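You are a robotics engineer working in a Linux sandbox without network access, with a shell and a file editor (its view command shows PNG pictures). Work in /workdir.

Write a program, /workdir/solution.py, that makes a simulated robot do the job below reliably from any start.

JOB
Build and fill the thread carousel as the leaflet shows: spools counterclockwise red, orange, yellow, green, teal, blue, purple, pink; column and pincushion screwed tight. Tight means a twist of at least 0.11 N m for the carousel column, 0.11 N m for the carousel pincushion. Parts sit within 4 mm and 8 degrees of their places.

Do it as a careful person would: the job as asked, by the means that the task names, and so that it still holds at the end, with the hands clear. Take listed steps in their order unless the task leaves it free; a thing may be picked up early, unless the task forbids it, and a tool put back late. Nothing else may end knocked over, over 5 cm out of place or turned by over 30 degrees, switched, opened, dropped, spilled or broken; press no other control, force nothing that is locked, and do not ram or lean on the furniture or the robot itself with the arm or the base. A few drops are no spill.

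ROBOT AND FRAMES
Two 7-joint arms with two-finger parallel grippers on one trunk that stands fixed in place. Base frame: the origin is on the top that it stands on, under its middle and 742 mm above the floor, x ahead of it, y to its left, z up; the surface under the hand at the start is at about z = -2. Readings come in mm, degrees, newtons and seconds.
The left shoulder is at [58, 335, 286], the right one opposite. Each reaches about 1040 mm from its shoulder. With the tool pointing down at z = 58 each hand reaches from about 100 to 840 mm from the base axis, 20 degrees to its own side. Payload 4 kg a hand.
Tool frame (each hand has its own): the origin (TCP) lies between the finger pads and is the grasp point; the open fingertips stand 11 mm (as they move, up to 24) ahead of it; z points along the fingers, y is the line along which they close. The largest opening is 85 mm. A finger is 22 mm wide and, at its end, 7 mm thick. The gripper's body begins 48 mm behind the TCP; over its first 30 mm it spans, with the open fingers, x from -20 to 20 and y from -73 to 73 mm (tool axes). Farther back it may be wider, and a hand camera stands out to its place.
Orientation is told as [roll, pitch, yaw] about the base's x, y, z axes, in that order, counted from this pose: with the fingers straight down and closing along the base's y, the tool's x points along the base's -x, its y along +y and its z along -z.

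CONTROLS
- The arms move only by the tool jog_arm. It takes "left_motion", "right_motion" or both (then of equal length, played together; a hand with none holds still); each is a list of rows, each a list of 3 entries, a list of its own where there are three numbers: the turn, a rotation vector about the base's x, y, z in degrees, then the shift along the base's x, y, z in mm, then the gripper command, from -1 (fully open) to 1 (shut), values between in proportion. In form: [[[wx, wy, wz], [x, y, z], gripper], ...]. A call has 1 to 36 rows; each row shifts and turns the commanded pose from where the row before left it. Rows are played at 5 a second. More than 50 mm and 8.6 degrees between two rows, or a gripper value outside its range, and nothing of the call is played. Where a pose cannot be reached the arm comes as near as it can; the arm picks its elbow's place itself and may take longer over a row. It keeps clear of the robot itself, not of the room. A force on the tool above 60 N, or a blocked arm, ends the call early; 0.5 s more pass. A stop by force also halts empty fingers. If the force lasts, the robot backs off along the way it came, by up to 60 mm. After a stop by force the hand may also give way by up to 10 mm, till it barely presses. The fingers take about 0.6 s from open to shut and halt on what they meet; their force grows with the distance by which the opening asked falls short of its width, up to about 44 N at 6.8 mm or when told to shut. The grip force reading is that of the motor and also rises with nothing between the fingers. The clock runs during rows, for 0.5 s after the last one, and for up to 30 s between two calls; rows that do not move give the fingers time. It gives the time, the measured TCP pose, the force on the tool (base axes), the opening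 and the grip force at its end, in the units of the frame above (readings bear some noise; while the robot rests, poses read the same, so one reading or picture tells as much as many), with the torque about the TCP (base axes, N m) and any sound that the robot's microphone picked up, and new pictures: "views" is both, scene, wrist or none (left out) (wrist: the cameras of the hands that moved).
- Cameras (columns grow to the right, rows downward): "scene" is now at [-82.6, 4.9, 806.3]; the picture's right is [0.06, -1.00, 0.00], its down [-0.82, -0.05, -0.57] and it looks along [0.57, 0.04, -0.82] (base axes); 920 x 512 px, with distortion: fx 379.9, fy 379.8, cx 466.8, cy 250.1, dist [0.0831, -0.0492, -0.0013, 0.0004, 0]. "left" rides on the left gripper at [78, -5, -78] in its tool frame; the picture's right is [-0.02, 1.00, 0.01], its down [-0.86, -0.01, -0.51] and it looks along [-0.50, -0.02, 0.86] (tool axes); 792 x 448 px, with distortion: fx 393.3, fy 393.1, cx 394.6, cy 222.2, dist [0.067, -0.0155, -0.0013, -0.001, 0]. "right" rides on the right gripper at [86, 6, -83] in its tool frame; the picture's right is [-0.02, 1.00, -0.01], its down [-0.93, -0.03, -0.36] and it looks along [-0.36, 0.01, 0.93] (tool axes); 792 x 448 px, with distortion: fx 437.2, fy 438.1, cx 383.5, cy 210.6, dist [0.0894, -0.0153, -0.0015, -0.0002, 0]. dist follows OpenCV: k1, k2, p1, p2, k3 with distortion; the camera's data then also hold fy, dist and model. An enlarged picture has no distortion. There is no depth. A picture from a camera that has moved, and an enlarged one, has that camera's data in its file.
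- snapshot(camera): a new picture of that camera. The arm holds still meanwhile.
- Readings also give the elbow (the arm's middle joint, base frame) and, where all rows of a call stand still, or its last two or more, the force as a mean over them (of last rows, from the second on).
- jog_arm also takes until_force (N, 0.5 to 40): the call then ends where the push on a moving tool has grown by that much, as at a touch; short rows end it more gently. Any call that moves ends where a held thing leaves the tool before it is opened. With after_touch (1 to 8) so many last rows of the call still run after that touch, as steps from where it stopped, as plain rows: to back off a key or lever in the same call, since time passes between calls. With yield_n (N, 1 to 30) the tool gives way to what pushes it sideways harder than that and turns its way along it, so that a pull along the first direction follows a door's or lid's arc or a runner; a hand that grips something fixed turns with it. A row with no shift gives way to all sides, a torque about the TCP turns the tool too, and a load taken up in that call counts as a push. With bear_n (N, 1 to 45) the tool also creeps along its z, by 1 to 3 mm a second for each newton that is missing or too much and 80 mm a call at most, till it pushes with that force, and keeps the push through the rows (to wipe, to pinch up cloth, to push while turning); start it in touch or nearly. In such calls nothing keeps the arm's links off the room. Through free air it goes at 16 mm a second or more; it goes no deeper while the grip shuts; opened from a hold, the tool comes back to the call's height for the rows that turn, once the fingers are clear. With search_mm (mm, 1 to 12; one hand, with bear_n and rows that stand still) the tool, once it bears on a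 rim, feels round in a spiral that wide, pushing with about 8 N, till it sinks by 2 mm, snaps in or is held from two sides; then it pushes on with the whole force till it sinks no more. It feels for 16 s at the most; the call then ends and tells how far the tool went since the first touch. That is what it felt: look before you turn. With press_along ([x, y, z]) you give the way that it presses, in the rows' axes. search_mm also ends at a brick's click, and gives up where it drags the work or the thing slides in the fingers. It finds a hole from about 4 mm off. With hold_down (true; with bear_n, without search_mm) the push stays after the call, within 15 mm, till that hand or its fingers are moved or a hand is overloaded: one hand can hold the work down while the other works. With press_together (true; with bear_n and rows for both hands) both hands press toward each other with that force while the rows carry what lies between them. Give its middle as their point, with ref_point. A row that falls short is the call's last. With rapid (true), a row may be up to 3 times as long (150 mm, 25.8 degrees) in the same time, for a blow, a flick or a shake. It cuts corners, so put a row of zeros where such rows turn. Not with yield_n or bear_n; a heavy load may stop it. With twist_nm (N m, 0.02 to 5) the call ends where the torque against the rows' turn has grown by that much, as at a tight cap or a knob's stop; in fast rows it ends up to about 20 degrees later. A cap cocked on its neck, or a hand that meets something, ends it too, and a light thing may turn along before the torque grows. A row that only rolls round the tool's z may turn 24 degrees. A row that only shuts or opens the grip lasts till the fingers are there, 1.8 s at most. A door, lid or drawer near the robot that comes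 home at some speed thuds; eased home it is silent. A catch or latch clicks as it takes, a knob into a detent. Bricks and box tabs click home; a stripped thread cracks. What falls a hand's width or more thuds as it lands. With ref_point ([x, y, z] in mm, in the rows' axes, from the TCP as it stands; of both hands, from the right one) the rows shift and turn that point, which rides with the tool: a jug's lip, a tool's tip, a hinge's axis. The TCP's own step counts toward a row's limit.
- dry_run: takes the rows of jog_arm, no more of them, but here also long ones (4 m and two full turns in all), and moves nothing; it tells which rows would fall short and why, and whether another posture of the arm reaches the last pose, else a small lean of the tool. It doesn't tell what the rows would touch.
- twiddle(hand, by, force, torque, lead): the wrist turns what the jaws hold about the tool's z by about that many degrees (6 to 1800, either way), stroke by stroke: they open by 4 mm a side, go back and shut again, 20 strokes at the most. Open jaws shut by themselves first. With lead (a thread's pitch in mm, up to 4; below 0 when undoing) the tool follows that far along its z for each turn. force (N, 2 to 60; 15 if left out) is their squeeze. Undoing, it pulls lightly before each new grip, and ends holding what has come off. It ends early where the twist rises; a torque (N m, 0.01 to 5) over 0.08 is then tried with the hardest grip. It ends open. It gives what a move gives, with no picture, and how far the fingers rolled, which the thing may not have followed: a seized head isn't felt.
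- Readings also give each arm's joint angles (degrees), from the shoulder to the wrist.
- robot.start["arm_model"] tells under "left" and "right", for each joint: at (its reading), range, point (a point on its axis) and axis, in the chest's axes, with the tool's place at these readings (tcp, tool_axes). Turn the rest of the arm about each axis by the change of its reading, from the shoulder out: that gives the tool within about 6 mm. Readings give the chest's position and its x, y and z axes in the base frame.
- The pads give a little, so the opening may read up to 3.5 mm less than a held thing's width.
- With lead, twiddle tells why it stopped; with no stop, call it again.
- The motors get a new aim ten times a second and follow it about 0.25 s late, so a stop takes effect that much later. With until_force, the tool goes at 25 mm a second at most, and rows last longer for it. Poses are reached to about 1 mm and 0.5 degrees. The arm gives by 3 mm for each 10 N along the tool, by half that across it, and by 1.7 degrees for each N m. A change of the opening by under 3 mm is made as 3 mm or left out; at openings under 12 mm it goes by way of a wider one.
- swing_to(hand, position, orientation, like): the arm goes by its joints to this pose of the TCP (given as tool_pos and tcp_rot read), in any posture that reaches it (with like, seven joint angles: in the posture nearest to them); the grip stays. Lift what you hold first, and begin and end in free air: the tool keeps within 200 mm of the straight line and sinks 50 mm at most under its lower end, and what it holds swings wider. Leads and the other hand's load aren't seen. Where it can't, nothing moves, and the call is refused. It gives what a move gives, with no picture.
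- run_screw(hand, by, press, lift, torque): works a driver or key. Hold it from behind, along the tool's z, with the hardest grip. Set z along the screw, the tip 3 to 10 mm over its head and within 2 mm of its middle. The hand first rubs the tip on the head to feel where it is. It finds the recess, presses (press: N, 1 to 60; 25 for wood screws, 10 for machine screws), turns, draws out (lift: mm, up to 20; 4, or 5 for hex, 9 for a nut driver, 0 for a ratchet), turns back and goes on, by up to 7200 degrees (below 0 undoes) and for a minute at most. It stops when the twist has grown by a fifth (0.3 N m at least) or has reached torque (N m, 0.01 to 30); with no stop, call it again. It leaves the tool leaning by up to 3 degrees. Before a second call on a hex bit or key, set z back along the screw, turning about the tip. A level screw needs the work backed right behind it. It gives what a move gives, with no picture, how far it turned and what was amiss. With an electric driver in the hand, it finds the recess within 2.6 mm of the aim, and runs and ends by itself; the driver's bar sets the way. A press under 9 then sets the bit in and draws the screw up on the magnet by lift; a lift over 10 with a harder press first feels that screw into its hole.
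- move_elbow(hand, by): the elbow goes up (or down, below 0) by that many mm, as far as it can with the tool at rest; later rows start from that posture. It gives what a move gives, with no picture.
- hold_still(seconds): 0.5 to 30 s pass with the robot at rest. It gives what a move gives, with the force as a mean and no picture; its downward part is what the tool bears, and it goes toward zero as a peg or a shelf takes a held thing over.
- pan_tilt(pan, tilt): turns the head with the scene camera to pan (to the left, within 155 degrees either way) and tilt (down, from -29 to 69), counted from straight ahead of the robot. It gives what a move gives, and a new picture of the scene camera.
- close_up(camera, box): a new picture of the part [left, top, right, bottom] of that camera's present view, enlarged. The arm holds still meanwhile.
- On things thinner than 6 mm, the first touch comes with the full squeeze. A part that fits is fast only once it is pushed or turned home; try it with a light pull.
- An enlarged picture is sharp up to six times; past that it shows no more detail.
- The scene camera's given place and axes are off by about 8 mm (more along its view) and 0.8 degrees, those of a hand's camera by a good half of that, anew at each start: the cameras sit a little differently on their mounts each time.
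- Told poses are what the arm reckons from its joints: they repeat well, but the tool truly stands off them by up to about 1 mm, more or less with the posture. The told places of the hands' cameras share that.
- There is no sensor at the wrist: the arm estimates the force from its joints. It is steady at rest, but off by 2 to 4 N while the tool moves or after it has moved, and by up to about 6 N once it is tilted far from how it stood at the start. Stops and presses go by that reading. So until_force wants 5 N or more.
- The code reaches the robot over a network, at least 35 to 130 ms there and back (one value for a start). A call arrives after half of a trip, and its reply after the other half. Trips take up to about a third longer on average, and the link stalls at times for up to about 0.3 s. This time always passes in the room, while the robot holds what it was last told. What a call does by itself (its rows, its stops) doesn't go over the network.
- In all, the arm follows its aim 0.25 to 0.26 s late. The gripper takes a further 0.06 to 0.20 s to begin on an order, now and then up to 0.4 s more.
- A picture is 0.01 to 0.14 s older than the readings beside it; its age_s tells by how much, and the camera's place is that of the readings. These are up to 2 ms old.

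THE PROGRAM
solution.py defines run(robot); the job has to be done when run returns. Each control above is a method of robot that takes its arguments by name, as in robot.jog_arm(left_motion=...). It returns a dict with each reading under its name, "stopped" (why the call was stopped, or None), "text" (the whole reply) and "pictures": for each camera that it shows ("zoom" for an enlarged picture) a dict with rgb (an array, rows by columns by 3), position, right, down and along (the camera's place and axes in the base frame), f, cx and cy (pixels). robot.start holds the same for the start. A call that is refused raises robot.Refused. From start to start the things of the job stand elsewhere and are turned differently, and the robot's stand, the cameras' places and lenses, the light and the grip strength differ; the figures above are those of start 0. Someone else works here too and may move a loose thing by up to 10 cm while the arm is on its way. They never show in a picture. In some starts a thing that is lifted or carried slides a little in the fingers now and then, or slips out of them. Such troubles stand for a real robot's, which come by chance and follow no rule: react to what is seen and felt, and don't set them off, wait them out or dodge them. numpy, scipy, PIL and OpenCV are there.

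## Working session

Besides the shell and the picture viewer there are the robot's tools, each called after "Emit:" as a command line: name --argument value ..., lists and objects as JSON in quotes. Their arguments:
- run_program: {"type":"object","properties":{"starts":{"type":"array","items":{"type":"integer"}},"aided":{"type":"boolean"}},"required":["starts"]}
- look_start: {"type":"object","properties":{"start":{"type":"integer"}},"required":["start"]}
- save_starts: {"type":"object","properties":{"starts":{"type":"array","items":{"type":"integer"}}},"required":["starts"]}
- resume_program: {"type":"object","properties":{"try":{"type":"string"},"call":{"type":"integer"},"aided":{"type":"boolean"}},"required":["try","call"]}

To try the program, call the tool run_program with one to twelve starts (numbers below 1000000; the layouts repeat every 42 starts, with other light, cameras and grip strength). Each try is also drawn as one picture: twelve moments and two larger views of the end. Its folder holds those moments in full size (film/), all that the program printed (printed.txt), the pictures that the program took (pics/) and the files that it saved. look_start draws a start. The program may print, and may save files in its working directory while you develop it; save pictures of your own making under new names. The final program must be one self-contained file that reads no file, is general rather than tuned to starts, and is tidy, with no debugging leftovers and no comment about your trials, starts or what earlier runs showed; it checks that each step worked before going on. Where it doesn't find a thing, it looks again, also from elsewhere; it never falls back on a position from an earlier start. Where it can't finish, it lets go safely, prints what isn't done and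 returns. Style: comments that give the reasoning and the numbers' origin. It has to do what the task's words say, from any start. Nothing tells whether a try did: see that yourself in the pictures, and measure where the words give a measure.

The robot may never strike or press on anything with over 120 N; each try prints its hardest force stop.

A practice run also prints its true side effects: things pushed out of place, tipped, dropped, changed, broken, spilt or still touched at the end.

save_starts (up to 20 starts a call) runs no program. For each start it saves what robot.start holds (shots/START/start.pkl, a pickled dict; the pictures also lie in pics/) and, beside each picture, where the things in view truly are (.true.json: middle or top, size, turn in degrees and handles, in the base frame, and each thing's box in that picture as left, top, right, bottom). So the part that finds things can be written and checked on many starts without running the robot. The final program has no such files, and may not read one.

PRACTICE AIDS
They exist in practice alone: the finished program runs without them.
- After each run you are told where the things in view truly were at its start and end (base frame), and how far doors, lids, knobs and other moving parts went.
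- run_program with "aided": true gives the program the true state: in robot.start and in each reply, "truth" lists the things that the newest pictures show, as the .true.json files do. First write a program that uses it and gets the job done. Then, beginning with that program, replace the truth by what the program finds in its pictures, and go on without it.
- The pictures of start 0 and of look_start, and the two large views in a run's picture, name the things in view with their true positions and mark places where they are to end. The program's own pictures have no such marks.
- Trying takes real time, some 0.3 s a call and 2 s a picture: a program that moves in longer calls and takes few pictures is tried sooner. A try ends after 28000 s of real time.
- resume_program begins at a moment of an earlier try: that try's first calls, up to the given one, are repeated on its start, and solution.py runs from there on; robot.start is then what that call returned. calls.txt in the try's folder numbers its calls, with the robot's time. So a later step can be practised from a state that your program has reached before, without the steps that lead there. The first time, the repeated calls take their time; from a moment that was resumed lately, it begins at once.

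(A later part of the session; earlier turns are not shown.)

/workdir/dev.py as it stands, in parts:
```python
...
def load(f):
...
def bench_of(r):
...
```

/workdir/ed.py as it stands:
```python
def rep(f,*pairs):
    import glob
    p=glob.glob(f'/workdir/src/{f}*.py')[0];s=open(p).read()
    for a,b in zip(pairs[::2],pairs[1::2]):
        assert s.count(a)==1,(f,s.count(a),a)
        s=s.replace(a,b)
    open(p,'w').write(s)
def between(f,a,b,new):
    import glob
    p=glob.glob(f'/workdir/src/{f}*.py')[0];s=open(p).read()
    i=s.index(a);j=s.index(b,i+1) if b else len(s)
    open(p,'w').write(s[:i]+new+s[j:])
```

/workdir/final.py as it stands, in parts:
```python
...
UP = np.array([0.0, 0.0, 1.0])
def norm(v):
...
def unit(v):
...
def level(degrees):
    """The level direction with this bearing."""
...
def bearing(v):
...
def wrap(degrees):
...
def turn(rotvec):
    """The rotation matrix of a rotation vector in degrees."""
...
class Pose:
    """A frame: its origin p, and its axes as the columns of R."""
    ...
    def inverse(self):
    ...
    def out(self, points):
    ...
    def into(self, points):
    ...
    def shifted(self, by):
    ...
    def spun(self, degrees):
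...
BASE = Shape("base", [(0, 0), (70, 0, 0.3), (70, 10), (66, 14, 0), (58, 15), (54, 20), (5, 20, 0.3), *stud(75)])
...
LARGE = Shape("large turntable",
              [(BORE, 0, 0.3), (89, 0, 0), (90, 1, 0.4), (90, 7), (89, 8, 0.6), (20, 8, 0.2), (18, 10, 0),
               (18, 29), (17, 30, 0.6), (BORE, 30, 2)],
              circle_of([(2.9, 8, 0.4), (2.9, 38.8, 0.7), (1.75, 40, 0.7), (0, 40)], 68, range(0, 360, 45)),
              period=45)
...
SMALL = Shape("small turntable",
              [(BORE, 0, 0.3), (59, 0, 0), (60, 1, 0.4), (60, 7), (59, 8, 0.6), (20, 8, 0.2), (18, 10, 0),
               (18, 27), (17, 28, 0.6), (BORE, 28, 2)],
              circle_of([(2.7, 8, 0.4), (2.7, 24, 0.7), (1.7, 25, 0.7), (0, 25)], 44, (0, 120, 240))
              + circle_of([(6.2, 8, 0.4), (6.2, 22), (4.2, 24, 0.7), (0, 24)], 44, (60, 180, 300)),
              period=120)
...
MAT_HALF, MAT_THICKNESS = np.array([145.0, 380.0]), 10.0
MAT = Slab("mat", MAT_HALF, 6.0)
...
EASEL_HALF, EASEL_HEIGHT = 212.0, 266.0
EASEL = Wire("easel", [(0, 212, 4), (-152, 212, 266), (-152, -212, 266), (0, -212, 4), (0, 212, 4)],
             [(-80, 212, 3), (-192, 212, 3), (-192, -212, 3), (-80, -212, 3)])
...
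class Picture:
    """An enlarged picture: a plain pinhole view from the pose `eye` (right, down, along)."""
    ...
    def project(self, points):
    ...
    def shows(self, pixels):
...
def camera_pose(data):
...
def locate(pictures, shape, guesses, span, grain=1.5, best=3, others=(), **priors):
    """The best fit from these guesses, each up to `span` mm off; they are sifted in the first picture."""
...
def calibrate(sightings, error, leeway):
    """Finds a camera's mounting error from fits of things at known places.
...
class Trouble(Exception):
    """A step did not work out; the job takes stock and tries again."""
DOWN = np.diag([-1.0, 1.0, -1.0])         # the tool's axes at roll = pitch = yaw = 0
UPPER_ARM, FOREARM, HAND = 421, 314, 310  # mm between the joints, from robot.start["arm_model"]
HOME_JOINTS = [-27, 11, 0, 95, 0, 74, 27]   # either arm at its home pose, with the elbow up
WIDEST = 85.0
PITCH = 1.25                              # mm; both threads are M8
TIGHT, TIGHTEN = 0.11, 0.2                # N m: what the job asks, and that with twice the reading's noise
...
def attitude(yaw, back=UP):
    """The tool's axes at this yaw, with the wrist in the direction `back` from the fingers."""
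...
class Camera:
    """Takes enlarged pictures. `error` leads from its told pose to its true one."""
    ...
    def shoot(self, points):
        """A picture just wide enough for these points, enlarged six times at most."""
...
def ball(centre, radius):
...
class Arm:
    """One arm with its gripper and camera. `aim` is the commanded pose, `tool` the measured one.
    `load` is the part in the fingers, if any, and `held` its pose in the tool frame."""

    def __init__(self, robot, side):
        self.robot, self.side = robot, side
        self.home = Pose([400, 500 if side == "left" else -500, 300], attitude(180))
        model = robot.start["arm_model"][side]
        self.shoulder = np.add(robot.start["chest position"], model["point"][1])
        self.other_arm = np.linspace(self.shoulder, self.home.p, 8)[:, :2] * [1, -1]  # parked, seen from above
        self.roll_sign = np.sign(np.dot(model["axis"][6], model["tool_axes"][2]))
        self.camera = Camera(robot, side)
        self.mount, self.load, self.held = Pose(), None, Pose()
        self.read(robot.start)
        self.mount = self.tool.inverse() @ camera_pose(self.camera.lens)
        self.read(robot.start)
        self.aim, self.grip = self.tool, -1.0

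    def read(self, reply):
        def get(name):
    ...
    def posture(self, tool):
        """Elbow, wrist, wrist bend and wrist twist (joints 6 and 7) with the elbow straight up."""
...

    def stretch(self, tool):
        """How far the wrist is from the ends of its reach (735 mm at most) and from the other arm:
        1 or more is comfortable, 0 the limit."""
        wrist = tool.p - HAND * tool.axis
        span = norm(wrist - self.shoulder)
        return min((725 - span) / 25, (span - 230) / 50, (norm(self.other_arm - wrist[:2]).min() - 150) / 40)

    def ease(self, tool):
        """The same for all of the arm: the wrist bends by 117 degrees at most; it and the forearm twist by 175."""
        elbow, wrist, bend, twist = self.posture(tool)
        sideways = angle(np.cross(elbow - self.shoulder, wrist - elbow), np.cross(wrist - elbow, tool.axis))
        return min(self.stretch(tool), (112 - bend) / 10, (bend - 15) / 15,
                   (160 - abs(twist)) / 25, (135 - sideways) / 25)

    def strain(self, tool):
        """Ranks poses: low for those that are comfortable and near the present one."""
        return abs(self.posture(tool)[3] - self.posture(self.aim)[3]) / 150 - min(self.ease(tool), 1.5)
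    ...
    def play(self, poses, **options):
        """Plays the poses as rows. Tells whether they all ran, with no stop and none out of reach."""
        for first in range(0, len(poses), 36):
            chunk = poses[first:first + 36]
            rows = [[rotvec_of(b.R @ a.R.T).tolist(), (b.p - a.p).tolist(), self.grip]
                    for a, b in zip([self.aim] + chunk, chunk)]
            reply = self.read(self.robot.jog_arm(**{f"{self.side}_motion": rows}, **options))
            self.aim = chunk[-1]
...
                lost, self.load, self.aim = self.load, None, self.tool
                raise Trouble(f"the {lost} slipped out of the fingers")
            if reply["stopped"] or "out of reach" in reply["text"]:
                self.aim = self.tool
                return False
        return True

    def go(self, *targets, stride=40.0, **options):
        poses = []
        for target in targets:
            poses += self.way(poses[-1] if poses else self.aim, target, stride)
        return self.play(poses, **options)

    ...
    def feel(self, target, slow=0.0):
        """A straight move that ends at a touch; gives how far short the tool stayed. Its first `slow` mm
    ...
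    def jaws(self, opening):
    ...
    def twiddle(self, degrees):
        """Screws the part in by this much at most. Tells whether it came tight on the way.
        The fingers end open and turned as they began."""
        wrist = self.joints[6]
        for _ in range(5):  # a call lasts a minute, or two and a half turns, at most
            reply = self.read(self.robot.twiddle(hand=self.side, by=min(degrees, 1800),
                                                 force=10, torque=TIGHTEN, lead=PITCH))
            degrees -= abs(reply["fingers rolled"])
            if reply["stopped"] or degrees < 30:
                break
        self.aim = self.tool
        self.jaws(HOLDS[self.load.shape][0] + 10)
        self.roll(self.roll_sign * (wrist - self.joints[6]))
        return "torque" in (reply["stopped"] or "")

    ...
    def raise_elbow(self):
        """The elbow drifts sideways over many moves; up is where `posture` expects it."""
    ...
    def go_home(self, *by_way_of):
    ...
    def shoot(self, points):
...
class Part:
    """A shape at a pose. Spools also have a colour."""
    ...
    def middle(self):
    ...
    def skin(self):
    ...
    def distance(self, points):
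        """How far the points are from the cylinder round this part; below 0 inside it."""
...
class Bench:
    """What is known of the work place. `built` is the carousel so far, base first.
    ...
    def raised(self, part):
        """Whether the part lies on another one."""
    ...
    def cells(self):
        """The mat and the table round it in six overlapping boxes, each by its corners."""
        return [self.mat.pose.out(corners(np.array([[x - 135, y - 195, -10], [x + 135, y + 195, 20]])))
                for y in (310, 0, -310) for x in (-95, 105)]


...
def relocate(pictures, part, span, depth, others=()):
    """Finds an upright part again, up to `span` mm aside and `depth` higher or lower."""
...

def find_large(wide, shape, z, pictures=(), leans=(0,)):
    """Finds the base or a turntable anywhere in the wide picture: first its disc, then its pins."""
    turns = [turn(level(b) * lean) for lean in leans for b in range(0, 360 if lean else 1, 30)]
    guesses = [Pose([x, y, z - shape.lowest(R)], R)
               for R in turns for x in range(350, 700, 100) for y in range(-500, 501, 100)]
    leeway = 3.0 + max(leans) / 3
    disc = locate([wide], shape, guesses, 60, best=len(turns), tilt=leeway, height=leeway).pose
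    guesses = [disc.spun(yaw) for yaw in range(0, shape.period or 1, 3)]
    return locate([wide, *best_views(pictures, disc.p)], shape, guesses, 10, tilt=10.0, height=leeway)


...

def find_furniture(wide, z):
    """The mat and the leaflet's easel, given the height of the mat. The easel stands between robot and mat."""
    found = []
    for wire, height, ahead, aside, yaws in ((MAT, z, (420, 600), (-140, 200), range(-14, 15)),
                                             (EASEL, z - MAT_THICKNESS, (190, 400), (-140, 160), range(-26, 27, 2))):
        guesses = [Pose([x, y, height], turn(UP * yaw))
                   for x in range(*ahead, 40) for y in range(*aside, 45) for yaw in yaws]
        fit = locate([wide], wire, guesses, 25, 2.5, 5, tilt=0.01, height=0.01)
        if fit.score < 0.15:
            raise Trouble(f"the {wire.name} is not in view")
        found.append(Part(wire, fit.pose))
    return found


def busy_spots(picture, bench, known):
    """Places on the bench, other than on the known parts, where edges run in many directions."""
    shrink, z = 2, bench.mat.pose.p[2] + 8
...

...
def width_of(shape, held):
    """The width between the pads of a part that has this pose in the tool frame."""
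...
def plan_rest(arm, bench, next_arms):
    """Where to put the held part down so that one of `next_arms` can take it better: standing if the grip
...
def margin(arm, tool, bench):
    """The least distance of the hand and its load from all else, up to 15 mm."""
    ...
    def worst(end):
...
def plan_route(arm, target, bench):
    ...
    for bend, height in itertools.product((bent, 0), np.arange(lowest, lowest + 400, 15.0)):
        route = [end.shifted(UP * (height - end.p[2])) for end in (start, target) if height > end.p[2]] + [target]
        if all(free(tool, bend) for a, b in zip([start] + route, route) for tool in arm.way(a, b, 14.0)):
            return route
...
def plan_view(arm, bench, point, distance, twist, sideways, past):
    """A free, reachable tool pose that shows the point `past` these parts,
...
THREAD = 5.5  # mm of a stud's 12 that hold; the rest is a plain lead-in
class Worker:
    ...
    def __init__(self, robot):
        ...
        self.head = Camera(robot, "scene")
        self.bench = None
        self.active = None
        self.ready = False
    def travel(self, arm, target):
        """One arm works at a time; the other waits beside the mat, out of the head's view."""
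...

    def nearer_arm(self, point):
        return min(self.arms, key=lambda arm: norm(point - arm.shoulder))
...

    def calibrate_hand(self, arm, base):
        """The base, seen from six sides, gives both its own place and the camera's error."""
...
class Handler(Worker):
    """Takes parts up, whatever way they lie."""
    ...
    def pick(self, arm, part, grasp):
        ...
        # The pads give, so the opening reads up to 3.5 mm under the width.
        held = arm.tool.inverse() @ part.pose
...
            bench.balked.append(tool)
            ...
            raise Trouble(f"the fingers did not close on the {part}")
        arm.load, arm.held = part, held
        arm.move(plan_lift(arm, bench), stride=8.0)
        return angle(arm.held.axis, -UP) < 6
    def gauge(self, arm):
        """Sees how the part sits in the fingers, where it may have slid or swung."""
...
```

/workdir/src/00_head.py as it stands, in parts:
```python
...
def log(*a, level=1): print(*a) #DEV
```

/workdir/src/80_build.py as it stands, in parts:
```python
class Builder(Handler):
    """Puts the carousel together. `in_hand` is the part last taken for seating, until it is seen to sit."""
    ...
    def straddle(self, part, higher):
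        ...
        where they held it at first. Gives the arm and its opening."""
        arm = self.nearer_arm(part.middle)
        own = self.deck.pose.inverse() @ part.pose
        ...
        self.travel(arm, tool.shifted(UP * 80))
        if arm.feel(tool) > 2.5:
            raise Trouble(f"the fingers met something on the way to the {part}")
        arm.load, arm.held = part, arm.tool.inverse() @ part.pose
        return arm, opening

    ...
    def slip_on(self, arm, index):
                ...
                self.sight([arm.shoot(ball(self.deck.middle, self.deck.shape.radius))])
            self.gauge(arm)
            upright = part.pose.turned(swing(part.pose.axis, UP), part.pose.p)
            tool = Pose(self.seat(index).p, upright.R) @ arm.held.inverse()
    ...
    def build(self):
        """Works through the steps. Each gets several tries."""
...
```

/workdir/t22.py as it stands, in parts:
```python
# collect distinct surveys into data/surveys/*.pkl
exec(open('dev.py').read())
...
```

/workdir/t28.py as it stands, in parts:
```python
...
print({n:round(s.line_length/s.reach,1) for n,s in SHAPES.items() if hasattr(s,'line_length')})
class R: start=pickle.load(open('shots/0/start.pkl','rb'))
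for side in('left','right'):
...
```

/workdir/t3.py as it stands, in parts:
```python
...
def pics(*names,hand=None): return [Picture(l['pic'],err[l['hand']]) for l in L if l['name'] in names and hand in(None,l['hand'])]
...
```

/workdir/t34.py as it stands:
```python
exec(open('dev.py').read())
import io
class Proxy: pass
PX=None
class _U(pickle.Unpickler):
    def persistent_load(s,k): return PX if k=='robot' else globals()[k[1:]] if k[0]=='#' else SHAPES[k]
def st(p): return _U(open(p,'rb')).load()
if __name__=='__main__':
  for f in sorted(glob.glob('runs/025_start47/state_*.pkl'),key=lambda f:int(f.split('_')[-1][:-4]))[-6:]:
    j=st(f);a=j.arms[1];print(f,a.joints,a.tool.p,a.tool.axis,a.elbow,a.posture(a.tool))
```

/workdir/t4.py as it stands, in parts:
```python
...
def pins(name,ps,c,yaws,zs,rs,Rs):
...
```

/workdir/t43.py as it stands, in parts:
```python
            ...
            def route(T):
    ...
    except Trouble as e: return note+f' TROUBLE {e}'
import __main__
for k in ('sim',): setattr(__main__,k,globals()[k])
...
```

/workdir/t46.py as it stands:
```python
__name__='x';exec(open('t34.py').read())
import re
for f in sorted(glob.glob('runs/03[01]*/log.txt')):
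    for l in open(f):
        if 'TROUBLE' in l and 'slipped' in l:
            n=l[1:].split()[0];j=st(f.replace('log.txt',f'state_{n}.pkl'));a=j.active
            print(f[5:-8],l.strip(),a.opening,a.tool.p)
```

```bash
cd /workdir && export OMP_NUM_THREADS=1; sed -i 's/03\[01\]/031/' t46.py; cat >> t46.py <<'E'
for f in ('runs/031_start21/state_540.pkl','runs/031_start25/state_435.pkl','runs/031_start25/state_563.pkl'):
    j=st(f);a=j.active;print(f,a.aim.p,a.joints,a.ease(a.aim),a.stretch(a.aim),margin(a,a.aim,j.bench),[round(margin(a,a.aim.shifted(UP*z),j.bench),1) for z in range(0,100,10)],a.load)
E
timeout 200 python3 t46.py; ls runs/031_start29/pics | sed -n '150,200p' | grep png | tr '\n' ' '
```

```text
031_start21 [311 532s] TROUBLE the column slipped out of the fingers 0.0 [ 609.4 -215.5  165.7]
031_start22 [483 966s] TROUBLE the thimble slipped out of the fingers 0.0 [597.6 166.2  65.3]
031_start29 [282 486s] TROUBLE the column slipped out of the fingers 9.6 [ 596.  -256.4   84.9]
runs/031_start21/state_540.pkl [626.14 -75.07  43.8 ] [34.  69.3 -5.6 35.9  5.6 75.  -1.6] 0.9736104233425295 0.9736104233425295 15.0 [15.0, 15.0, 15.0, 15.0, 15.0, 15.0, 15.0, 15.0, 15.0, 15.0] pincushion
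runs/031_start25/state_435.pkl [448.92 123.78 177.35] [ 12.7  27.5 -22.1  98.5  12.4  56.4 -15.3] 2.6714418776263016 4.991099850355478 15.0 [np.float64(15.0), np.float64(15.0), np.float64(15.0), np.float64(15.0), np.float64(15.0), 15.0, 15.0, 15.0, 15.0, 15.0] None
runs/031_start25/state_563.pkl [489.31 109.18 200.61] [27.1 28.8 -0.7 88.4  1.4 62.6 -5. ] 3.1450046223085932 5.945313341087797 12.913367425953627 [np.float64(12.9), np.float64(15.0), np.float64(15.0), 15.0, 15.0, 15.0, 15.0, 15.0, 15.0, 15.0] None
238_zoom.png 246_zoom.png 249_zoom.png 252_zoom.png 257_zoom.png 258_zoom.png 267_zoom.png 269_zoom.png 271_zoom.png 274_zoom.png 280_zoom.png 281_zoom.png 289_zoom.png 291_zoom.png 294_zoom.png 300_zoom.png 301_zoom.png 309_zoom.png 313_zoom.png 316_zoom.png 322_zoom.png 323_zoom.png 324_zoom.png 325_zoom.png 326_zoom.png 327_zoom.png 
```

```bash
cd /workdir && python3 - <<'E'
from ed import *
rep('40','''    `load` is the part in the fingers, if any, and `held` its pose in the tool frame."""''','''    `load` is the part in the fingers, if any, and `held` its pose in the tool frame.
    After a slip that pose is the lowest it may have, and `slack` is how much higher it may be."""''',
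'''        self.mount, self.load, self.held = Pose(), None, Pose()
''','''        self.mount, self.load, self.held, self.slack = Pose(), None, Pose(), 0.0
''',
'''            if self.load and self.opening < width_of(self.load.shape, self.held) - 7:
                lost, self.load, self.aim = self.load, None, self.tool
                raise Trouble(f"the {lost} slipped out of the fingers")
''','''            self.check_load()
''',
'''    def go(self, *targets''','''    def take(self, part):
        self.load, self.held, self.slack = part, self.tool.inverse() @ part.pose, 0.0

    def check_load(self):
        """Fingers that close further have lost their part, or have caught it again by a slimmer place."""
        part = self.load
        if part and self.opening < (EMPTY if self.slack else width_of(part.shape, self.held) - 7):
            self.aim, self.slack = self.tool, part.shape.height / 2
            self.held = self.held.shifted(-self.slack * self.tool.R[2])
            if self.opening < EMPTY:
                self.load = None
            raise Trouble(f"the {part} slipped")

    def go(self, *targets''',
'''WIDEST = 85.0
''','''WIDEST, EMPTY = 85.0, 4.0                 # the full opening, and one that is under any part's width
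''')
rep('75','''        held = arm.tool.inverse() @ part.pose
        if not -5.5 < arm.opening - width_of(shape, held) < 3:''','''        if not -5.5 < arm.opening - width_of(shape, tool.inverse() @ part.pose) < 3:''',
'''        arm.load, arm.held = part, held
''','''        arm.take(part)
''',
'''        self.gauge(arm)
        tool, opening = plan_rest(arm, self.bench, next_arms)''','''        """Sets the held part on the mat, where one of `next_arms` can take it."""
        if not arm.slack:
            self.gauge(arm)
        tool, opening = plan_rest(arm, self.bench, next_arms)''',
'''        arm.feel(tool)
        log(f"   at''','''        arm.feel(tool.shifted(-UP * arm.slack))
        arm.load.pose = tool @ arm.held
        log(f"   at''')
rep('80','''        arm.load, arm.held = part, arm.tool.inverse() @ part.pose
''','''        arm.take(part)
''')
E
cat runs/031_start28/pics/006_zoom.json; cat > t47.py <<'E'
exec(open('dev.py').read())
for d in sorted(glob.glob('runs/031*/pics.pkl')):
    try: r=pickle.load(open(d,'rb'))
    except Exception: continue
    b=bench_of(r);m=b.mat.pose;e=b.easel.pose
    print(d[9:16],'mat',m.p,round(bearing(m.R[:,0])),'easel',m.into(e.p)[:2],round(bearing(e.R[:,0]@m.R)),'base',m.into(b.built[0].pose.p)[:2],'ridge',e.out([[-152,212,266],[-152,-212,266]])[:,:2].round().ravel())
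E
python3 t47.py
```

```text
{"position": [-81.8, 0.1, 806.9], "right": [0.0007, -1.0, 0.0], "down": [-0.8185, -0.0006, -0.5745], "along": [0.5745, 0.0004, -0.8185], "f": 648.1, "cx": 484.4, "cy": 180.6, "age_s": 0.12}start20 mat [516.57  19.29   7.34] 4 easel [-218.79    4.4 ] -11 base [ -6.44 -29.38] ridge [ 172.  236.  122. -185.]
start21 mat [523.2   67.14   0.67] -4 easel [-215.31  -75.33] 6 base [17.04  1.85] ridge [ 142.  212.  161. -212.]
start22 mat [501.12 -66.59   7.84] 5 easel [-206.94   52.17] 2 base [-0.25 22.34] ridge [ 112.  157.  167. -263.]
start23 mat [507.84 -76.56  -0.7 ] -2 easel [-215.4    63.38] 6 base [-93.27  14.02] ridge [ 127.  193.  158. -230.]
start24 mat [479.76  39.53   2.5 ] 7 easel [-192.83  -43.08] 0 base [-16.84 -10.3 ] ridge [ 118.  167.  167. -254.]
start25 mat [505.78  97.35   3.06] 3 easel [-209.02  -20.22] 11 base [-13.94  12.92] ridge [  99.  234.  202. -177.]
start26 mat [484.12 108.49   8.07] 5 easel [-198.3  -104.48] 4 base [41.41 37.87] ridge [ 113.  175.  177. -244.]
start27 mat [508.71 -46.84   7.16] 2 easel [-216.83   29.75] 8 base [-34.44   4.44] ridge [ 106.  160.  176. -258.]
start29 mat [516.12  16.02   5.5 ] -1 easel [-230.09   11.64] 3 base [-14.17 -23.49] ridge [ 127.  239.  142. -184.]
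```

View /workdir/runs/031_start28/pics/005_scene.png

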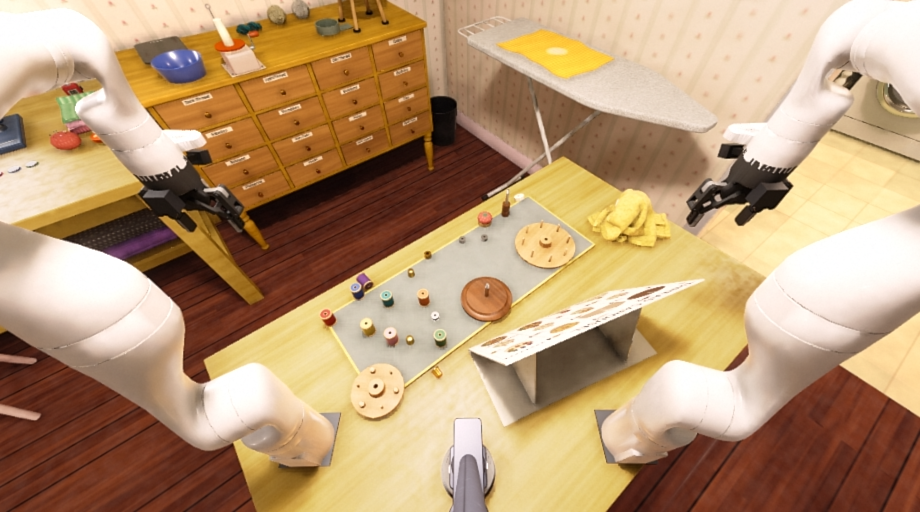

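```bash
cd /workdir && python3 - <<'E'
from ed import *
between('55','def find_furniture','def busy_spots','''def find_flat(wide, wire, guesses):
    """Finds the mat or the easel, at the height of the guesses and within 25 mm of one of them."""
    fit = locate([wide], wire, guesses, 25, 2.5, 5, tilt=0.01, height=0.01)
    log(wire.name, round(fit.score, 2), fit.pose.p, round(bearing(fit.pose.R[:, 0]))) #DEV
    if fit.score < 0.2:
        raise Trouble(f"the {wire.name} is not in view")
    return Part(wire, fit.pose)


def find_furniture(wide, base):
    """The mat under the base, turned any way, and the easel, which faces one of the mat's long sides."""
    mat = find_flat(wide, MAT, [base.spun(yaw) @ Pose([x, y, 0]) for yaw in np.arange(-90, 90, 1.5)
                                for x in range(-125, 126, 50) for y in range(-125, 126, 50)])
    easel = find_flat(wide, EASEL, [mat.pose.spun(side) @ Pose([x, y, -MAT_THICKNESS]).spun(yaw)
                                    for side in (0, 180) for yaw in range(-30, 31, 2)
                                    for x in range(-310, -150, 45) for y in range(-180, 181, 45)])
    return mat, easel


''')
rep('55','''for x in range(350, 700, 100) for y in range(-500, 501, 100)]''','''for x in range(50, 900, 100) for y in range(-600, 601, 100)]''',
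'''    """Finds the base or a turntable anywhere in the wide picture: first its disc, then its pins."""''','''    """Finds the base or a turntable anywhere within the arms' reach: first its disc, then its pins."""''')
E
cat > t48.py <<'E'
exec(open('dev.py').read())
import json
cv2.setNumThreads(1)
for d in sys.argv[1:]:
    f=sorted(glob.glob(f'runs/031_start{d}/pics/*zoom.json'))[0];D=json.load(open(f));D['rgb']=cv2.imread(f[:-4]+'png')[...,::-1].copy()
    k=.72;D['rgb']=cv2.resize(D['rgb'],None,fx=k,fy=k,interpolation=cv2.INTER_AREA);D['f']*=k;D['cx']=(D['cx']+.5)*k-.5;D['cy']=(D['cy']+.5)*k-.5
    w=Picture(D);t=time.time();b=find_large(w,BASE,10);print(d,b.score,b.pose.p,[(round(f.score,2),f.pose.p) for f in (find_large(w,s,b.pose.p[2]) for s in(LARGE,SMALL))],time.time()-t)
    t=time.time();find_furniture(w,Pose(b.pose.p));print(time.time()-t)
E
export OMP_NUM_THREADS=1 OPENBLAS_NUM_THREADS=1; (timeout 550 python3 t48.py 28 20 21 22 23 > o1.txt &  timeout 550 python3 t48.py 24 25 26 27 29 > o2.txt; wait); cat o1.txt o2.txt
```

```text
28 0.636624119281831 [383.09 -61.1    8.73] [(np.float64(0.51), array([ 573.97, -244.62,    7.4 ])), (0.0, array([118.29, 632.84,   8.73]))] 1.052537441253662
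mat 0.51 [449.79 -15.51   8.73] 38
easel 0.51 [ 330.22 -203.88   -1.27] 24
29.390833616256714
20 0.6166252712690539 [505.68  -1.78   9.93] [(np.float64(0.51), array([ 469.95, -269.34,    9.81])), (np.float64(0.12), array([120.87, 623.2 ,   9.99]))] 1.015275239944458
mat 0.51 [502.97  31.1    9.93] 4
easel 0.59 [290.31  12.09  -0.07] -7
25.87903928756714
21 0.5524503285055005 [522.76  70.64   8.81] [(np.float64(0.47), array([ 426.48, -184.88,    6.15])), (np.float64(0.24), array([115.49, 591.34,   8.9 ]))] 1.0344173908233643
mat 0.49 [503.85  78.17   8.81] -4
easel 0.52 [291.73   7.83  -1.19] 2
25.224761724472046
22 0.6043719259723025 [491.01 -18.91  10.37] [(np.float64(0.54), array([ 467.87, -324.11,   11.17])), (np.float64(0.51), array([368.98, 276.05,  10.83]))] 1.0097041130065918
mat 0.5 [496.24 -42.09  10.37] 6
easel 0.61 [275.31 -12.88   0.37] 8
26.42857003211975
23 0.6507061868026386 [405.57 -51.78   9.21] [(np.float64(0.56), array([ 470.34, -323.94,    8.07])), (np.float64(0.54), array([411.05, 230.33,   8.77]))] 1.0343060493469238
mat 0.48 [493.69 -65.63   9.21] -2
easel 0.72 [286.29   2.66  -0.79] 4
27.613802909851074
24 0.6338010395851935 [461.53  26.47   8.88] [(np.float64(0.51), array([ 465.29, -222.46,    6.73])), (np.float64(0.18), array([129.33, 610.54,   8.98]))] 1.0321300029754639
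mat 0.56 [473.69  30.53   8.88] 7
easel 0.52 [802.21 205.97  -1.12] -172
26.750852584838867
25 0.16881472858181923 [113.83 597.59  10.03] [(np.float64(0.57), array([ 487.07, -156.59,    9.87])), (np.float64(0.52), array([369.04, 387.35,   9.3 ]))] 1.017773151397705
mat 0.0 [  0.03 637.66  10.03] -52Traceback (most recent call last):
  File "/workdir/t48.py", line 8, in <module>
    t=time.time();find_furniture(w,Pose(b.pose.p));print(time.time()-t)
                  ~~~~~~~~~~~~~~^^^^^^^^^^^^^^^^^^
  File "/workdir/src/55_find.py", line 44, in find_furniture
    mat = find_flat(wide, MAT, [base.spun(yaw) @ Pose([x, y, 0]) for yaw in np.arange(-90, 90, 1.5)
                                for x in range(-125, 126, 50) for y in range(-125, 126, 50)])
  File "/workdir/src/55_find.py", line 38, in find_flat
    raise Trouble(f"the {wire.name} is not in view")
Trouble: the mat is not in view
```

```bash
cd /workdir && python3 - <<'E'
from ed import *
rep('55','''def find_large(wide''','''def in_view(picture, shape, guesses):
    """A scrap of an outline fits anywhere, so only guesses that show most of the shape are worth trying."""
    return [pose for pose in guesses if picture.shows(picture.project(pose.out(shape.skin))).mean() > 0.7] or guesses


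def find_large(wide''',
'''    disc = locate([wide], shape, guesses, 60, best''','''    disc = locate([wide], shape, in_view(wide, shape, guesses), 60, best''',
'''    fit = locate([wide], wire, guesses, 25''','''    fit = locate([wide], wire, in_view(wide, wire, guesses), 25''')
E
export OMP_NUM_THREADS=1 OPENBLAS_NUM_THREADS=1; (timeout 550 python3 t48.py 28 20 21 22 23 > o1.txt &  timeout 550 python3 t48.py 24 25 26 27 29 > o2.txt; wait); cat o1.txt o2.txt | sed 's/np.float64//g; s/array//g' | paste - - - - | tr -s ' '
```

```text
28 0.636624119281831 [383.09 -61.1 8.73] [((0.51), ([ 573.97, -244.62, 7.4 ])), ((0.57), ([145.56, 196.37, 7.34]))] 0.8804793357849121	mat 0.51 [449.79 -15.51 8.73] 38	easel 0.51 [ 330.22 -203.88 -1.27] 24	27.423107862472534
20 0.6166252712690539 [505.68 -1.78 9.93] [((0.51), ([ 469.95, -269.34, 9.81])), ((0.48), ([399.54, 373.43, 10.17]))] 0.8908803462982178	mat 0.51 [502.97 31.1 9.93] 4	easel 0.59 [290.31 12.09 -0.07] -7	24.575480461120605
21 0.5524503285055005 [522.76 70.64 8.81] [((0.47), ([ 426.48, -184.88, 6.15])), ((0.48), ([404.99, 356.83, 7.77]))] 0.9598548412322998	mat 0.49 [503.85 78.17 8.81] -4	easel 0.52 [291.73 7.83 -1.19] 2	25.03140878677368
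22 0.6043719259723025 [491.01 -18.91 10.37] [((0.54), ([ 467.87, -324.11, 11.17])), ((0.51), ([368.98, 276.05, 10.83]))] 0.8921234607696533	mat 0.5 [496.24 -42.09 10.37] 6	easel 0.61 [275.31 -12.86 0.37] 8	26.129165172576904
23 0.6507061868026386 [405.57 -51.78 9.21] [((0.56), ([ 470.34, -323.94, 8.07])), ((0.54), ([411.05, 230.33, 8.77]))] 0.8887360095977783	mat 0.48 [493.69 -65.63 9.21] -2	easel 0.72 [286.28 2.68 -0.79] 4	26.687731742858887
24 0.6338010395851935 [461.53 26.47 8.88] [((0.51), ([ 465.29, -222.46, 6.73])), ((0.52), ([376.16, 322.57, 7.65]))] 0.8830032348632812	mat 0.56 [473.69 30.53 8.88] 7	easel 0.5 [289.45 -21.81 -1.12] 7	24.125943422317505
25 0.656938884255499 [498.02 99.84 9.76] [((0.57), ([ 487.22, -156.65, 9.65])), ((0.52), ([369.19, 387.48, 9.05]))] 0.9613945484161377	mat 0.56 [512.15 85.15 9.76] 3	easel 0.58 [298.65 56.42 -0.24] 14	24.638944149017334
26 0.7216437098752583 [520.46 152.29 10.06] [((0.57), ([ 468.67, -153.45, 11.15])), ((0.57), ([373.54, 404.27, 10.07]))] 1.0415561199188232	mat 0.57 [480.51 106.78 10.06] 5	easel 0.6 [289.38 -13.68 0.07] 9	25.490813493728638
27 0.6662245885954938 [486.79 -45.73 10.01] [((0.52), ([ 487.02, -332.3 , 10.54])), ((0.53), ([426.25, 276.72, 9.68]))] 0.9030108451843262	mat 0.52 [520.49 -50.88 10.01] 1	easel 0.49 [299.65 -22.78 0.01] 9	26.50190758705139
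29 0.6195244117467117 [487.53 -5.24 8.96] [((0.52), ([ 441.12, -253.49, 6.91])), ((0.31), ([500.77, -6.49, 8.99]))] 0.8769571781158447	mat 0.57 [498.56 22.12 8.96] -1	easel 0.62 [278.4 33.85 -1.04] 3	25.14032292366028
```

```bash
cd /workdir && python3 - <<'E'
from ed import *
rep('55','best=len(turns), tilt=leeway, height=leeway).pose','best=len(turns) + 7,\n                  tilt=leeway, height=leeway).pose')
between('70','    def nearer_arm','    def calibrate_hand','''    def arm_for(self, point):
        """The nearer arm, unless only the other one gets over the point with ease."""
        def merit(arm):
            over = Pose(point + UP * 60, attitude(bearing(point - arm.shoulder) + 180))
            return min(arm.ease(over), 0.5), -norm(point - arm.shoulder)
        return max(self.arms, key=merit)

    def look(self, arm, points, distance, twist=0.0, sideways=0.0, past=()):
        tool = plan_view(arm, self.bench, points.mean(0), distance, twist, sideways, past)
        if not tool:
            raise Trouble(f"the {arm.side} hand cannot look at {points.mean(0).round()}")
        self.travel(arm, tool)
        arm.raise_elbow()
        return arm.shoot(points)

    def set_bench(self, mat, easel, base):
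        self.bench = Bench(mat, easel, base)
        for arm in self.arms:
            arm.ridge = easel.skin[easel.skin[:, 2] > EASEL_HEIGHT - 50][::6]

    def find_bench(self):
        """Finds base, mat and easel with the head alone, turning it further each time that this is tried.
        Gives its picture of them."""
        pan = next(self.pans)
        self.head.told = camera_pose(self.robot.pan_tilt(pan=pan, tilt=55)["pictures"]["scene"])
        base = find_large(self.head.shoot(ball(level(pan) * 450, 480) * [1, 1, 0]), BASE, MAT_THICKNESS)
        if base.score < 0.4:
            raise Trouble("the base is not in view")
        base = Part(BASE, Pose(base.pose.p))
        wide = self.head.shoot(ball(base.pose.p, 520) * [1, 1, 0])
        self.set_bench(*find_furniture(wide, base.pose), base)
        return wide

    def get_ready(self):
        """Finds the work place, and works out how the three cameras truly sit."""
        for arm in self.arms:
            arm.go_home(arm.aim.shifted(UP * max(arm.home.p[2] - arm.aim.p[2], 0)))
            log(arm.side, arm.joints) #DEV
        wide = self.find_bench()
        base = self.bench.built[0]
        discs = [Part(shape, find_large(wide, shape, base.pose.p[2]).pose) for shape in (LARGE, SMALL)]
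        closer = [self.head.shoot(ball(part.middle, part.shape.reach + 15)) for part in [base] + discs]
        seen = [(picture, relocate([picture], part, 8, 20)) for picture, part in zip(closer, [base] + discs)]
        sightings, furniture = [], [self.bench.mat, self.bench.easel]
        for arm in self.arms:
            before = base.pose
            self.calibrate_hand(arm, base)
            for part in discs + furniture:
                part.pose = part.pose.shifted(base.pose.p - before.p)
            for disc, sighting in zip(discs, seen[1:]):
                if self.arm_for(disc.middle) is arm and sighting[1].score > 0.35:
                    fit = relocate([self.look(arm, ball(disc.middle, disc.shape.reach + 25), 280)], disc, 25, 8)
                    log(disc, fit.score, sighting[1].score, fit.pose.p) #DEV
                    if fit.score > 0.35:
                        sightings.append((*sighting, fit.pose))
        # The head's camera is set right by the large parts, where the hands have seen them.
        self.head.error = calibrate([(*seen[0], base.pose)] + sightings, Pose(), 0.01)[0]
        log("head", self.head.error.p) #DEV
        wide.eye = wide.told @ self.head.error
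        self.set_bench(*(find_flat(wide, part.shape, [part.pose.spun(yaw) for yaw in range(-2, 3)])
                         for part in furniture), base)
        self.ready = True

''')
import glob
for f in ('70','75','80'):
    p=glob.glob(f'src/{f}*.py')[0];s=open(p).read();open(p,'w').write(s.replace('nearer_arm','arm_for'))
rep('70','''        self.bench = None
''','''        self.pans = itertools.cycle((0, 25, -25, 0, 50, -50))
        self.bench = None
''',
'''                arm = self.arm_for(cell.mean(0))
                if arm.opening < WIDEST - 5:
                    arm.jaws(WIDEST)
                pictures.append(self.look(arm, cell, 310, twist - bearing(cell.mean(0) - arm.shoulder)))''','''                arm = self.arm_for(cell.mean(0))
                if arm.opening < WIDEST - 5:
                    arm.jaws(WIDEST)
                # At first the picture's long side runs along the mat.
                along = wrap(-2 * bearing((cell.mean(0) - arm.shoulder) @ bench.mat.pose.R)) / 2
                pictures.append(self.look(arm, cell, 310, along + twist))''')
between('40','    def stretch(self','    def ease(self','''    def stretch(self, tool):
        """How far the wrist is from the ends of its reach (230 and 735 mm) and from the other arm, and the
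        links (46 mm in radius) from the easel's top: 1 or more is comfortable, 0 the limit."""
        elbow, wrist, _, _ = self.posture(tool)
        span = norm(wrist - self.shoulder)
        links = np.linspace([self.shoulder, elbow], [elbow, wrist], 15).reshape(-1, 1, 3)
        return min((725 - span) / 25, (span - 230) / 50, (norm(self.other_arm - wrist[:2]).min() - 150) / 40,
                   (norm(links - self.ridge).min(initial=np.inf) - 55) / 15)

    def drawn_in(self, tool):
        """The pose, moved level towards the shoulder as far as the arm's length asks."""
        out = tool.p - HAND * tool.axis - self.shoulder
        excess = norm(out[:2]) - np.sqrt(max(718 ** 2 - out[2] ** 2, 0))
        return tool.shifted(-unit(out * [1, 1, 0]) * max(excess, 0))

''')
rep('40','''        self.roll_sign =''','''        self.ridge = np.empty((0, 3))  # points on the easel's top, once that has been found
        self.roll_sign =''')
rep('60','''        route = [end.shifted(UP * (height - end.p[2])) for end in (start, target) if height > end.p[2]] + [target]
''','''        route = [arm.drawn_in(end.shifted(UP * (height - end.p[2]))) for end in (start, target) if height > end.p[2]]
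        route.append(target)
''')
rep('50','''for y in (310, 0, -310) for x in (-95, 105)]''','''for y in (310, 0, -310) for x in (-100, 100)]''')
E
grep -h -o '"left_tool_pos.*' shots/*/*.json 2>/dev/null | head -1; python3 - <<'E'
import pickle,glob,numpy as np
P=[pickle.load(open(f,'rb')) for f in glob.glob('/workdir/shots/*/start.pkl')]
for s in('left','right'):
    a=np.array([p[s+'_tool_pos']+p[s+'_tcp_rot'] for p in P]);print(len(a),a.min(0),a.max(0))
print(P[0]['arm_model']['left'])
E
```

```text
20 [ 3.893e+02  1.108e+02  2.615e+02 -1.000e-01 -2.000e-01 -2.000e-01] [5.522e+02 4.064e+02 3.552e+02 2.000e-01 1.000e-01 3.000e-01]
20 [ 3.683e+02 -2.704e+02  2.509e+02 -1.000e-01 -1.000e-01 -1.000e-01] [ 4.888e+02 -2.900e+01  3.502e+02  1.000e-01  1.000e-01  1.000e-01]
{'at': [-47.45, 37.11, -89.36, 90.17, 37.15, 89.4, 137.8], 'range': [[-175.0, 175.0], [-126.0, 126.0], [-175.0, 175.0], [2.0, 145.0], [-175.0, 175.0], [-117.0, 117.0], [-175.0, 175.0]], 'point': [[60.0, 330.0, -128.3], [56.0, 333.6, 0.0], [137.2, 431.4, 167.8], [219.6, 521.2, 339.4], [370.8, 377.5, 341.4], [449.2, 306.3, 340.4], [449.3, 306.1, 173.0]], 'axis': [[0.0, 0.0, -1.0], [-0.7367, 0.6762, 0.0], [0.408, 0.4444, 0.7975], [0.531, 0.595, -0.6033], [0.7414, -0.671, -0.0092], [0.671, 0.7414, 0.0007], [0.0014, -0.0003, -1.0]], 'slides': [False, False, False, False, False, False, False], 'tcp': [449.5, 306.1, 30.9], 'tool_axes': [[-1.0, -0.001, -0.0014], [-0.001, 1.0, -0.0003], [0.0014, -0.0003, -1.0]]}
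```

```bash
cd /workdir && cat > mock.py <<'E'
# kinematic mock of the whole job with perfect perception, on recorded benches under other stands
exec(open('dev.py').read())
import traceback,os
LOG=[]
def log(*a,**k): LOG.append(' '.join(map(str,a)))
def keep_all(*a,**k): pass
def checkpoint(*a): pass
START=pickle.load(open('shots/0/start.pkl','rb'))
class Fake:
    class Refused(Exception): pass
    def __init__(s):
        s.start=START;s.r=dict(START);s.T={a:Pose(START[a+'_tool_pos'],DOWN) for a in('left','right')};s.n=0;s.worst={}
    def put(s,a):
        T=s.T[a];s.r[a+'_tool_pos']=T.p;s.r[a+'_tcp_rot']=Rotation.from_matrix(T.R@DOWN).as_euler('xyz',degrees=True)
        arm=J.arms[a=='right'];s.r[a+'_joint angles']=HOME_JOINTS;s.r[a+'_elbow']=arm.posture(T)[0];s.r.update(stopped=None,text='');s.n+=1;return s.r
    def jog_arm(s,left_motion=None,right_motion=None,**k):
        a='left' if left_motion else 'right';arm=J.arms[a=='right']
        for w,d,g in left_motion or right_motion:
            assert norm(np.array(w))<8.6 and norm(np.array(d))<50
            T=s.T[a]=Pose(s.T[a].p+d,turn(w)@s.T[a].R)
            e,wr,bend,tw=arm.posture(T)
            for key,v in dict(ridge=norm(np.linspace([arm.shoulder,e],[e,wr],15).reshape(-1,1,3)-arm.ridge).min(initial=999),bend=bend,nb=117-bend,tw=175-abs(tw),far=735-norm(wr-arm.shoulder),near=norm(wr-arm.shoulder)).items(): s.worst[key]=min(s.worst.get(key,999),round(v))
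        o=42.5*(1-g)
        if g==1:
            p=arm.load or min(W,key=lambda p:p.distance(T.p+T.axis*20));o=width_of(p.shape,T.inverse()@p.pose if not arm.load else arm.held)
        s.r[a+'_opening']=o;s.r[a+'_torque']=[0,0,g==1];return s.put(a)
    def twiddle(s,hand,**k):
        s.T[hand]=s.T[hand].shifted(-UP*THREAD);return {**s.put(hand),'fingers rolled':1400,'stopped':'torque'}
    def pan_tilt(s,**k): return START
class Pic:
    told=Pose()
    def cover(s,*a): pass
    def project(s,p): return p
Camera.shoot=lambda s,p:Pic()
class F(Fit): pin_score=.5
def locate(P,shape,g,*a,**k): return F(shape,g[0],.6,1e4)
def refine(P,shape,pose,*a,**k): return F(shape,pose,.6,1e4)
def relocate(P,part,*a,**k): return F(part.shape,part.pose,.6,1e4)
def settle(p,P,shape,pose,*a): return F(shape,pose,.6,1e4)
def identify(p,px,fl,P,shapes,*a): return F(shapes[0],Pose())
def calibrate(*a): return Pose(),np.zeros(3),0
def find_large(w,shape,*a): return F(shape,[p for p in W if p.shape is shape][0].pose,.6,1e4)
def find_furniture(*a): return B.mat,B.easel
def find_flat(w,wire,g): return B.mat if wire is MAT else B.easel
def find_turntables(*a): return []
def find_parts(P,wanted,b,*a): return [p for p in W[1:] if p not in b.built]
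def name_colours(*a): pass
_lg=Handler.let_go
def let_go(s,arm,o):
    p=arm.load;_lg(s,arm,o)
    if not s.bench.raised(p) and p.pose.tilt<50: p.pose=Pose([*p.middle[:2],s.bench.mat.pose.p[2]],turn(UP*bearing(p.pose.R[:,0])))
Handler.let_go=let_go
def benches():
    if not os.path.exists('data/benches.pkl'):
        out={}
        for d in sorted(glob.glob('data/surveys/*.pkl')+glob.glob('runs/03*/pics.pkl')):
            try: r=pickle.load(open(d,'rb'))
            except Exception: continue
            if r['nbuilt']==1 and len(r['state'])==23: out[int(d.split('start')[1].replace('/','_').split('_')[0])%42]=dict(state=r['state'],nbuilt=1)
        pickle.dump(out,open('data/benches.pkl','wb'))
    return pickle.load(open('data/benches.pkl','rb'))
BS=benches()
def sim(seed,most=60):
    global J,W,B
    rng=np.random.default_rng(seed);LOG.clear()
    while 1:
        k=seed if seed in BS else rng.choice(list(BS));B=bench_of(BS[k]);m=B.mat.pose
        if seed in BS: break
        M=Pose([rng.uniform(350,650),rng.uniform(-200,200),m.p[2]],turn(UP*rng.uniform(-most,most)))@m.inverse()
        for p in [B.mat,B.easel]+B.parts: p.pose=M@p.pose
        feet=np.array([[58,335],[58,-335],[-20,0]]);C=np.array([p.middle[:2] for p in B.parts]);R=np.array([p.shape.radius for p in B.parts])
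        if norm(B.easel.skin[:,None,:2]-feet).min()>85 and (norm(C[:,None]-feet).min(1)-R).min()>90 and norm(C[:,None]-feet[:2]).min(1).max()<775: break
    W=list(B.parts);r=Fake();J=None;J=Builder(r);J.patience=1;t=time.time()
    import io,contextlib
    with contextlib.redirect_stdout(io.StringIO()): J.build()
    odd=[l[:300] for l in LOG if l.startswith(('TROUBLE','Error','PARK'))]
    return f'{seed} L{k} mat{B.mat.pose.p[:2].round()} {bearing(B.mat.pose.R[:,0]):.0f} base{W[0].pose.p[:2].round()} done {J.steps_done} calls {r.n} puts {sum(l.startswith("put down") for l in LOG)} spins {sum(l.startswith("SPIN") for l in LOG)} {" ".join(f"{k}={v}" for k,v in r.worst.items())} {time.time()-t:.0f}s '+' | '.join(dict.fromkeys(odd))
if __name__=='__main__':
    import multiprocessing as mp
    with mp.Pool(2) as pool:
        for l in pool.imap(sim,eval(sys.argv[1])): print(l,flush=True)
E
export OMP_NUM_THREADS=1 OPENBLAS_NUM_THREADS=1; timeout 570 python3 mock.py '[21,25,100,101,102,103,104,105]'
```

```text
21 L13 mat[539. 192.] -9 base[514. 230.] done 0 calls 42 puts 0 spins 0 ridge=122 bend=47 nb=38 tw=6 far=55 near=451 1s TROUBLE 'Part' object has no attribute 'margin' | Error ; ".join(f"{p} {p.middle.round()} t{p.pose.tilt:.0f} e{evidence(p.fit):.1f}" for p in found if hasattr(p, 'fit') and (p.pose.tilt > 3 or evidence(p.fit) < .8 or bench.raised(p))), "margin", min([(round(p.margin), p.colour) for p in found if p.colour], default=0)) #DEV
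                         
25 L5 mat[553.  23.] 1 base[630.  66.] done 0 calls 40 puts 0 spins 0 ridge=137 bend=52 nb=28 tw=6 far=30 near=467 1s TROUBLE 'Part' object has no attribute 'margin' | Error ; ".join(f"{p} {p.middle.round()} t{p.pose.tilt:.0f} e{evidence(p.fit):.1f}" for p in found if hasattr(p, 'fit') and (p.pose.tilt > 3 or evidence(p.fit) < .8 or bench.raised(p))), "margin", min([(round(p.margin), p.colour) for p in found if p.colour], default=0)) #DEV
                         
100 L2 mat[468. -71.] 43 base[503. -59.] done 0 calls 42 puts 0 spins 0 ridge=106 bend=54 nb=28 tw=6 far=40 near=394 1s TROUBLE 'Part' object has no attribute 'margin' | Error ; ".join(f"{p} {p.middle.round()} t{p.pose.tilt:.0f} e{evidence(p.fit):.1f}" for p in found if hasattr(p, 'fit') and (p.pose.tilt > 3 or evidence(p.fit) < .8 or bench.raised(p))), "margin", min([(round(p.margin), p.colour) for p in found if p.colour], default=0)) #DEV
                         
101 L13 mat[522. -44.] -17 base[503.  -3.] done 0 calls 40 puts 0 spins 0 ridge=139 bend=54 nb=28 tw=6 far=45 near=387 1s TROUBLE 'Part' object has no attribute 'margin' | Error ; ".join(f"{p} {p.middle.round()} t{p.pose.tilt:.0f} e{evidence(p.fit):.1f}" for p in found if hasattr(p, 'fit') and (p.pose.tilt > 3 or evidence(p.fit) < .8 or bench.raised(p))), "margin", min([(round(p.margin), p.colour) for p in found if p.colour], default=0)) #DEV
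                         
102 L10 mat[ 534. -178.] 29 base[595. -91.] done 0 calls 40 puts 0 spins 0 ridge=114 bend=50 nb=31 tw=6 far=31 near=385 1s TROUBLE 'Part' object has no attribute 'margin' | Error ; ".join(f"{p} {p.middle.round()} t{p.pose.tilt:.0f} e{evidence(p.fit):.1f}" for p in found if hasattr(p, 'fit') and (p.pose.tilt > 3 or evidence(p.fit) < .8 or bench.raised(p))), "margin", min([(round(p.margin), p.colour) for p in found if p.colour], default=0)) #DEV
                         
103 L8 mat[560. -25.] -2 base[534. -10.] done 0 calls 40 puts 0 spins 0 ridge=124 bend=59 nb=30 tw=6 far=46 near=469 1s TROUBLE 'Part' object has no attribute 'margin' | Error ; ".join(f"{p} {p.middle.round()} t{p.pose.tilt:.0f} e{evidence(p.fit):.1f}" for p in found if hasattr(p, 'fit') and (p.pose.tilt > 3 or evidence(p.fit) < .8 or bench.raised(p))), "margin", min([(round(p.margin), p.colour) for p in found if p.colour], default=0)) #DEV
                         
104 L13 mat[495. -54.] -28 base[484. -10.] done 0 calls 40 puts 0 spins 0 ridge=146 bend=52 nb=30 tw=6 far=55 near=335 1s TROUBLE 'Part' object has no attribute 'margin' | Error ; ".join(f"{p} {p.middle.round()} t{p.pose.tilt:.0f} e{evidence(p.fit):.1f}" for p in found if hasattr(p, 'fit') and (p.pose.tilt > 3 or evidence(p.fit) < .8 or bench.raised(p))), "margin", min([(round(p.margin), p.colour) for p in found if p.colour], default=0)) #DEV
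                         
105 L6 mat[ 647. -161.] 1 base[ 607. -149.] done 0 calls 40 puts 0 spins 0 ridge=189 bend=48 nb=32 tw=6 far=32 near=464 1s TROUBLE 'Part' object has no attribute 'margin' | Error ; ".join(f"{p} {p.middle.round()} t{p.pose.tilt:.0f} e{evidence(p.fit):.1f}" for p in found if hasattr(p, 'fit') and (p.pose.tilt > 3 or evidence(p.fit) < .8 or bench.raised(p))), "margin", min([(round(p.margin), p.colour) for p in found if p.colour], default=0)) #DEV
                         
```

```bash
cd /workdir && python3 - <<'E'
s=open('mock.py').read()
s=s.replace('''            try: r=pickle.load(open(d,'rb'))
''','''            try:
                f=open(d,'rb');r=pickle.load(f)
                while r['tag']!='survey': r=pickle.load(f)
''').replace("Camera.shoot=","Part.margin=0\nCamera.shoot=").replace("odd=[l[:300]","odd=[l[-200:]").replace("tw=175-abs(tw)","tw=175-abs(tw)*(s.n>4)")
open('mock.py','w').write(s)
E
rm data/benches.pkl; export OMP_NUM_THREADS=1 OPENBLAS_NUM_THREADS=1; timeout 570 python3 mock.py '[21,25,100,101,102,103,104,105]'
```

```text
21 L21 mat[523.  67.] -4 base[540.  68.] done 20 calls 376 puts 4 spins 0 ridge=99 bend=22 nb=20 tw=31 far=18 near=351 73s 
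25 L25 mat[506.  97.] 3 base[490. 109.] done 20 calls 366 puts 3 spins 0 ridge=85 bend=18 nb=22 tw=86 far=17 near=318 72s 
100 L9 mat[468. -71.] 43 base[496. -28.] done 20 calls 360 puts 3 spins 0 ridge=70 bend=18 nb=26 tw=75 far=17 near=338 79s 
101 L2 mat[458. 114.] 11 base[493. 105.] done 20 calls 426 puts 8 spins 0 ridge=83 bend=18 nb=11 tw=37 far=28 near=299 89s 
102 L9 mat[526. 130.] -24 base[576. 119.] done 20 calls 363 puts 3 spins 0 ridge=76 bend=25 nb=26 tw=54 far=17 near=385 77s 
103 L18 mat[560. -25.] -2 base[493. -52.] done 20 calls 403 puts 6 spins 0 ridge=83 bend=28 nb=22 tw=48 far=17 near=397 90s 
104 L24 mat[463. 102.] 28 base[453.  84.] done 20 calls 395 puts 5 spins 0 ridge=67 bend=18 nb=23 tw=36 far=17 near=264 84s 
105 L3 mat[534. -86.] 7 base[546. -94.] done 20 calls 371 puts 4 spins 0 ridge=66 bend=26 nb=20 tw=73 far=17 near=352 74s 
```

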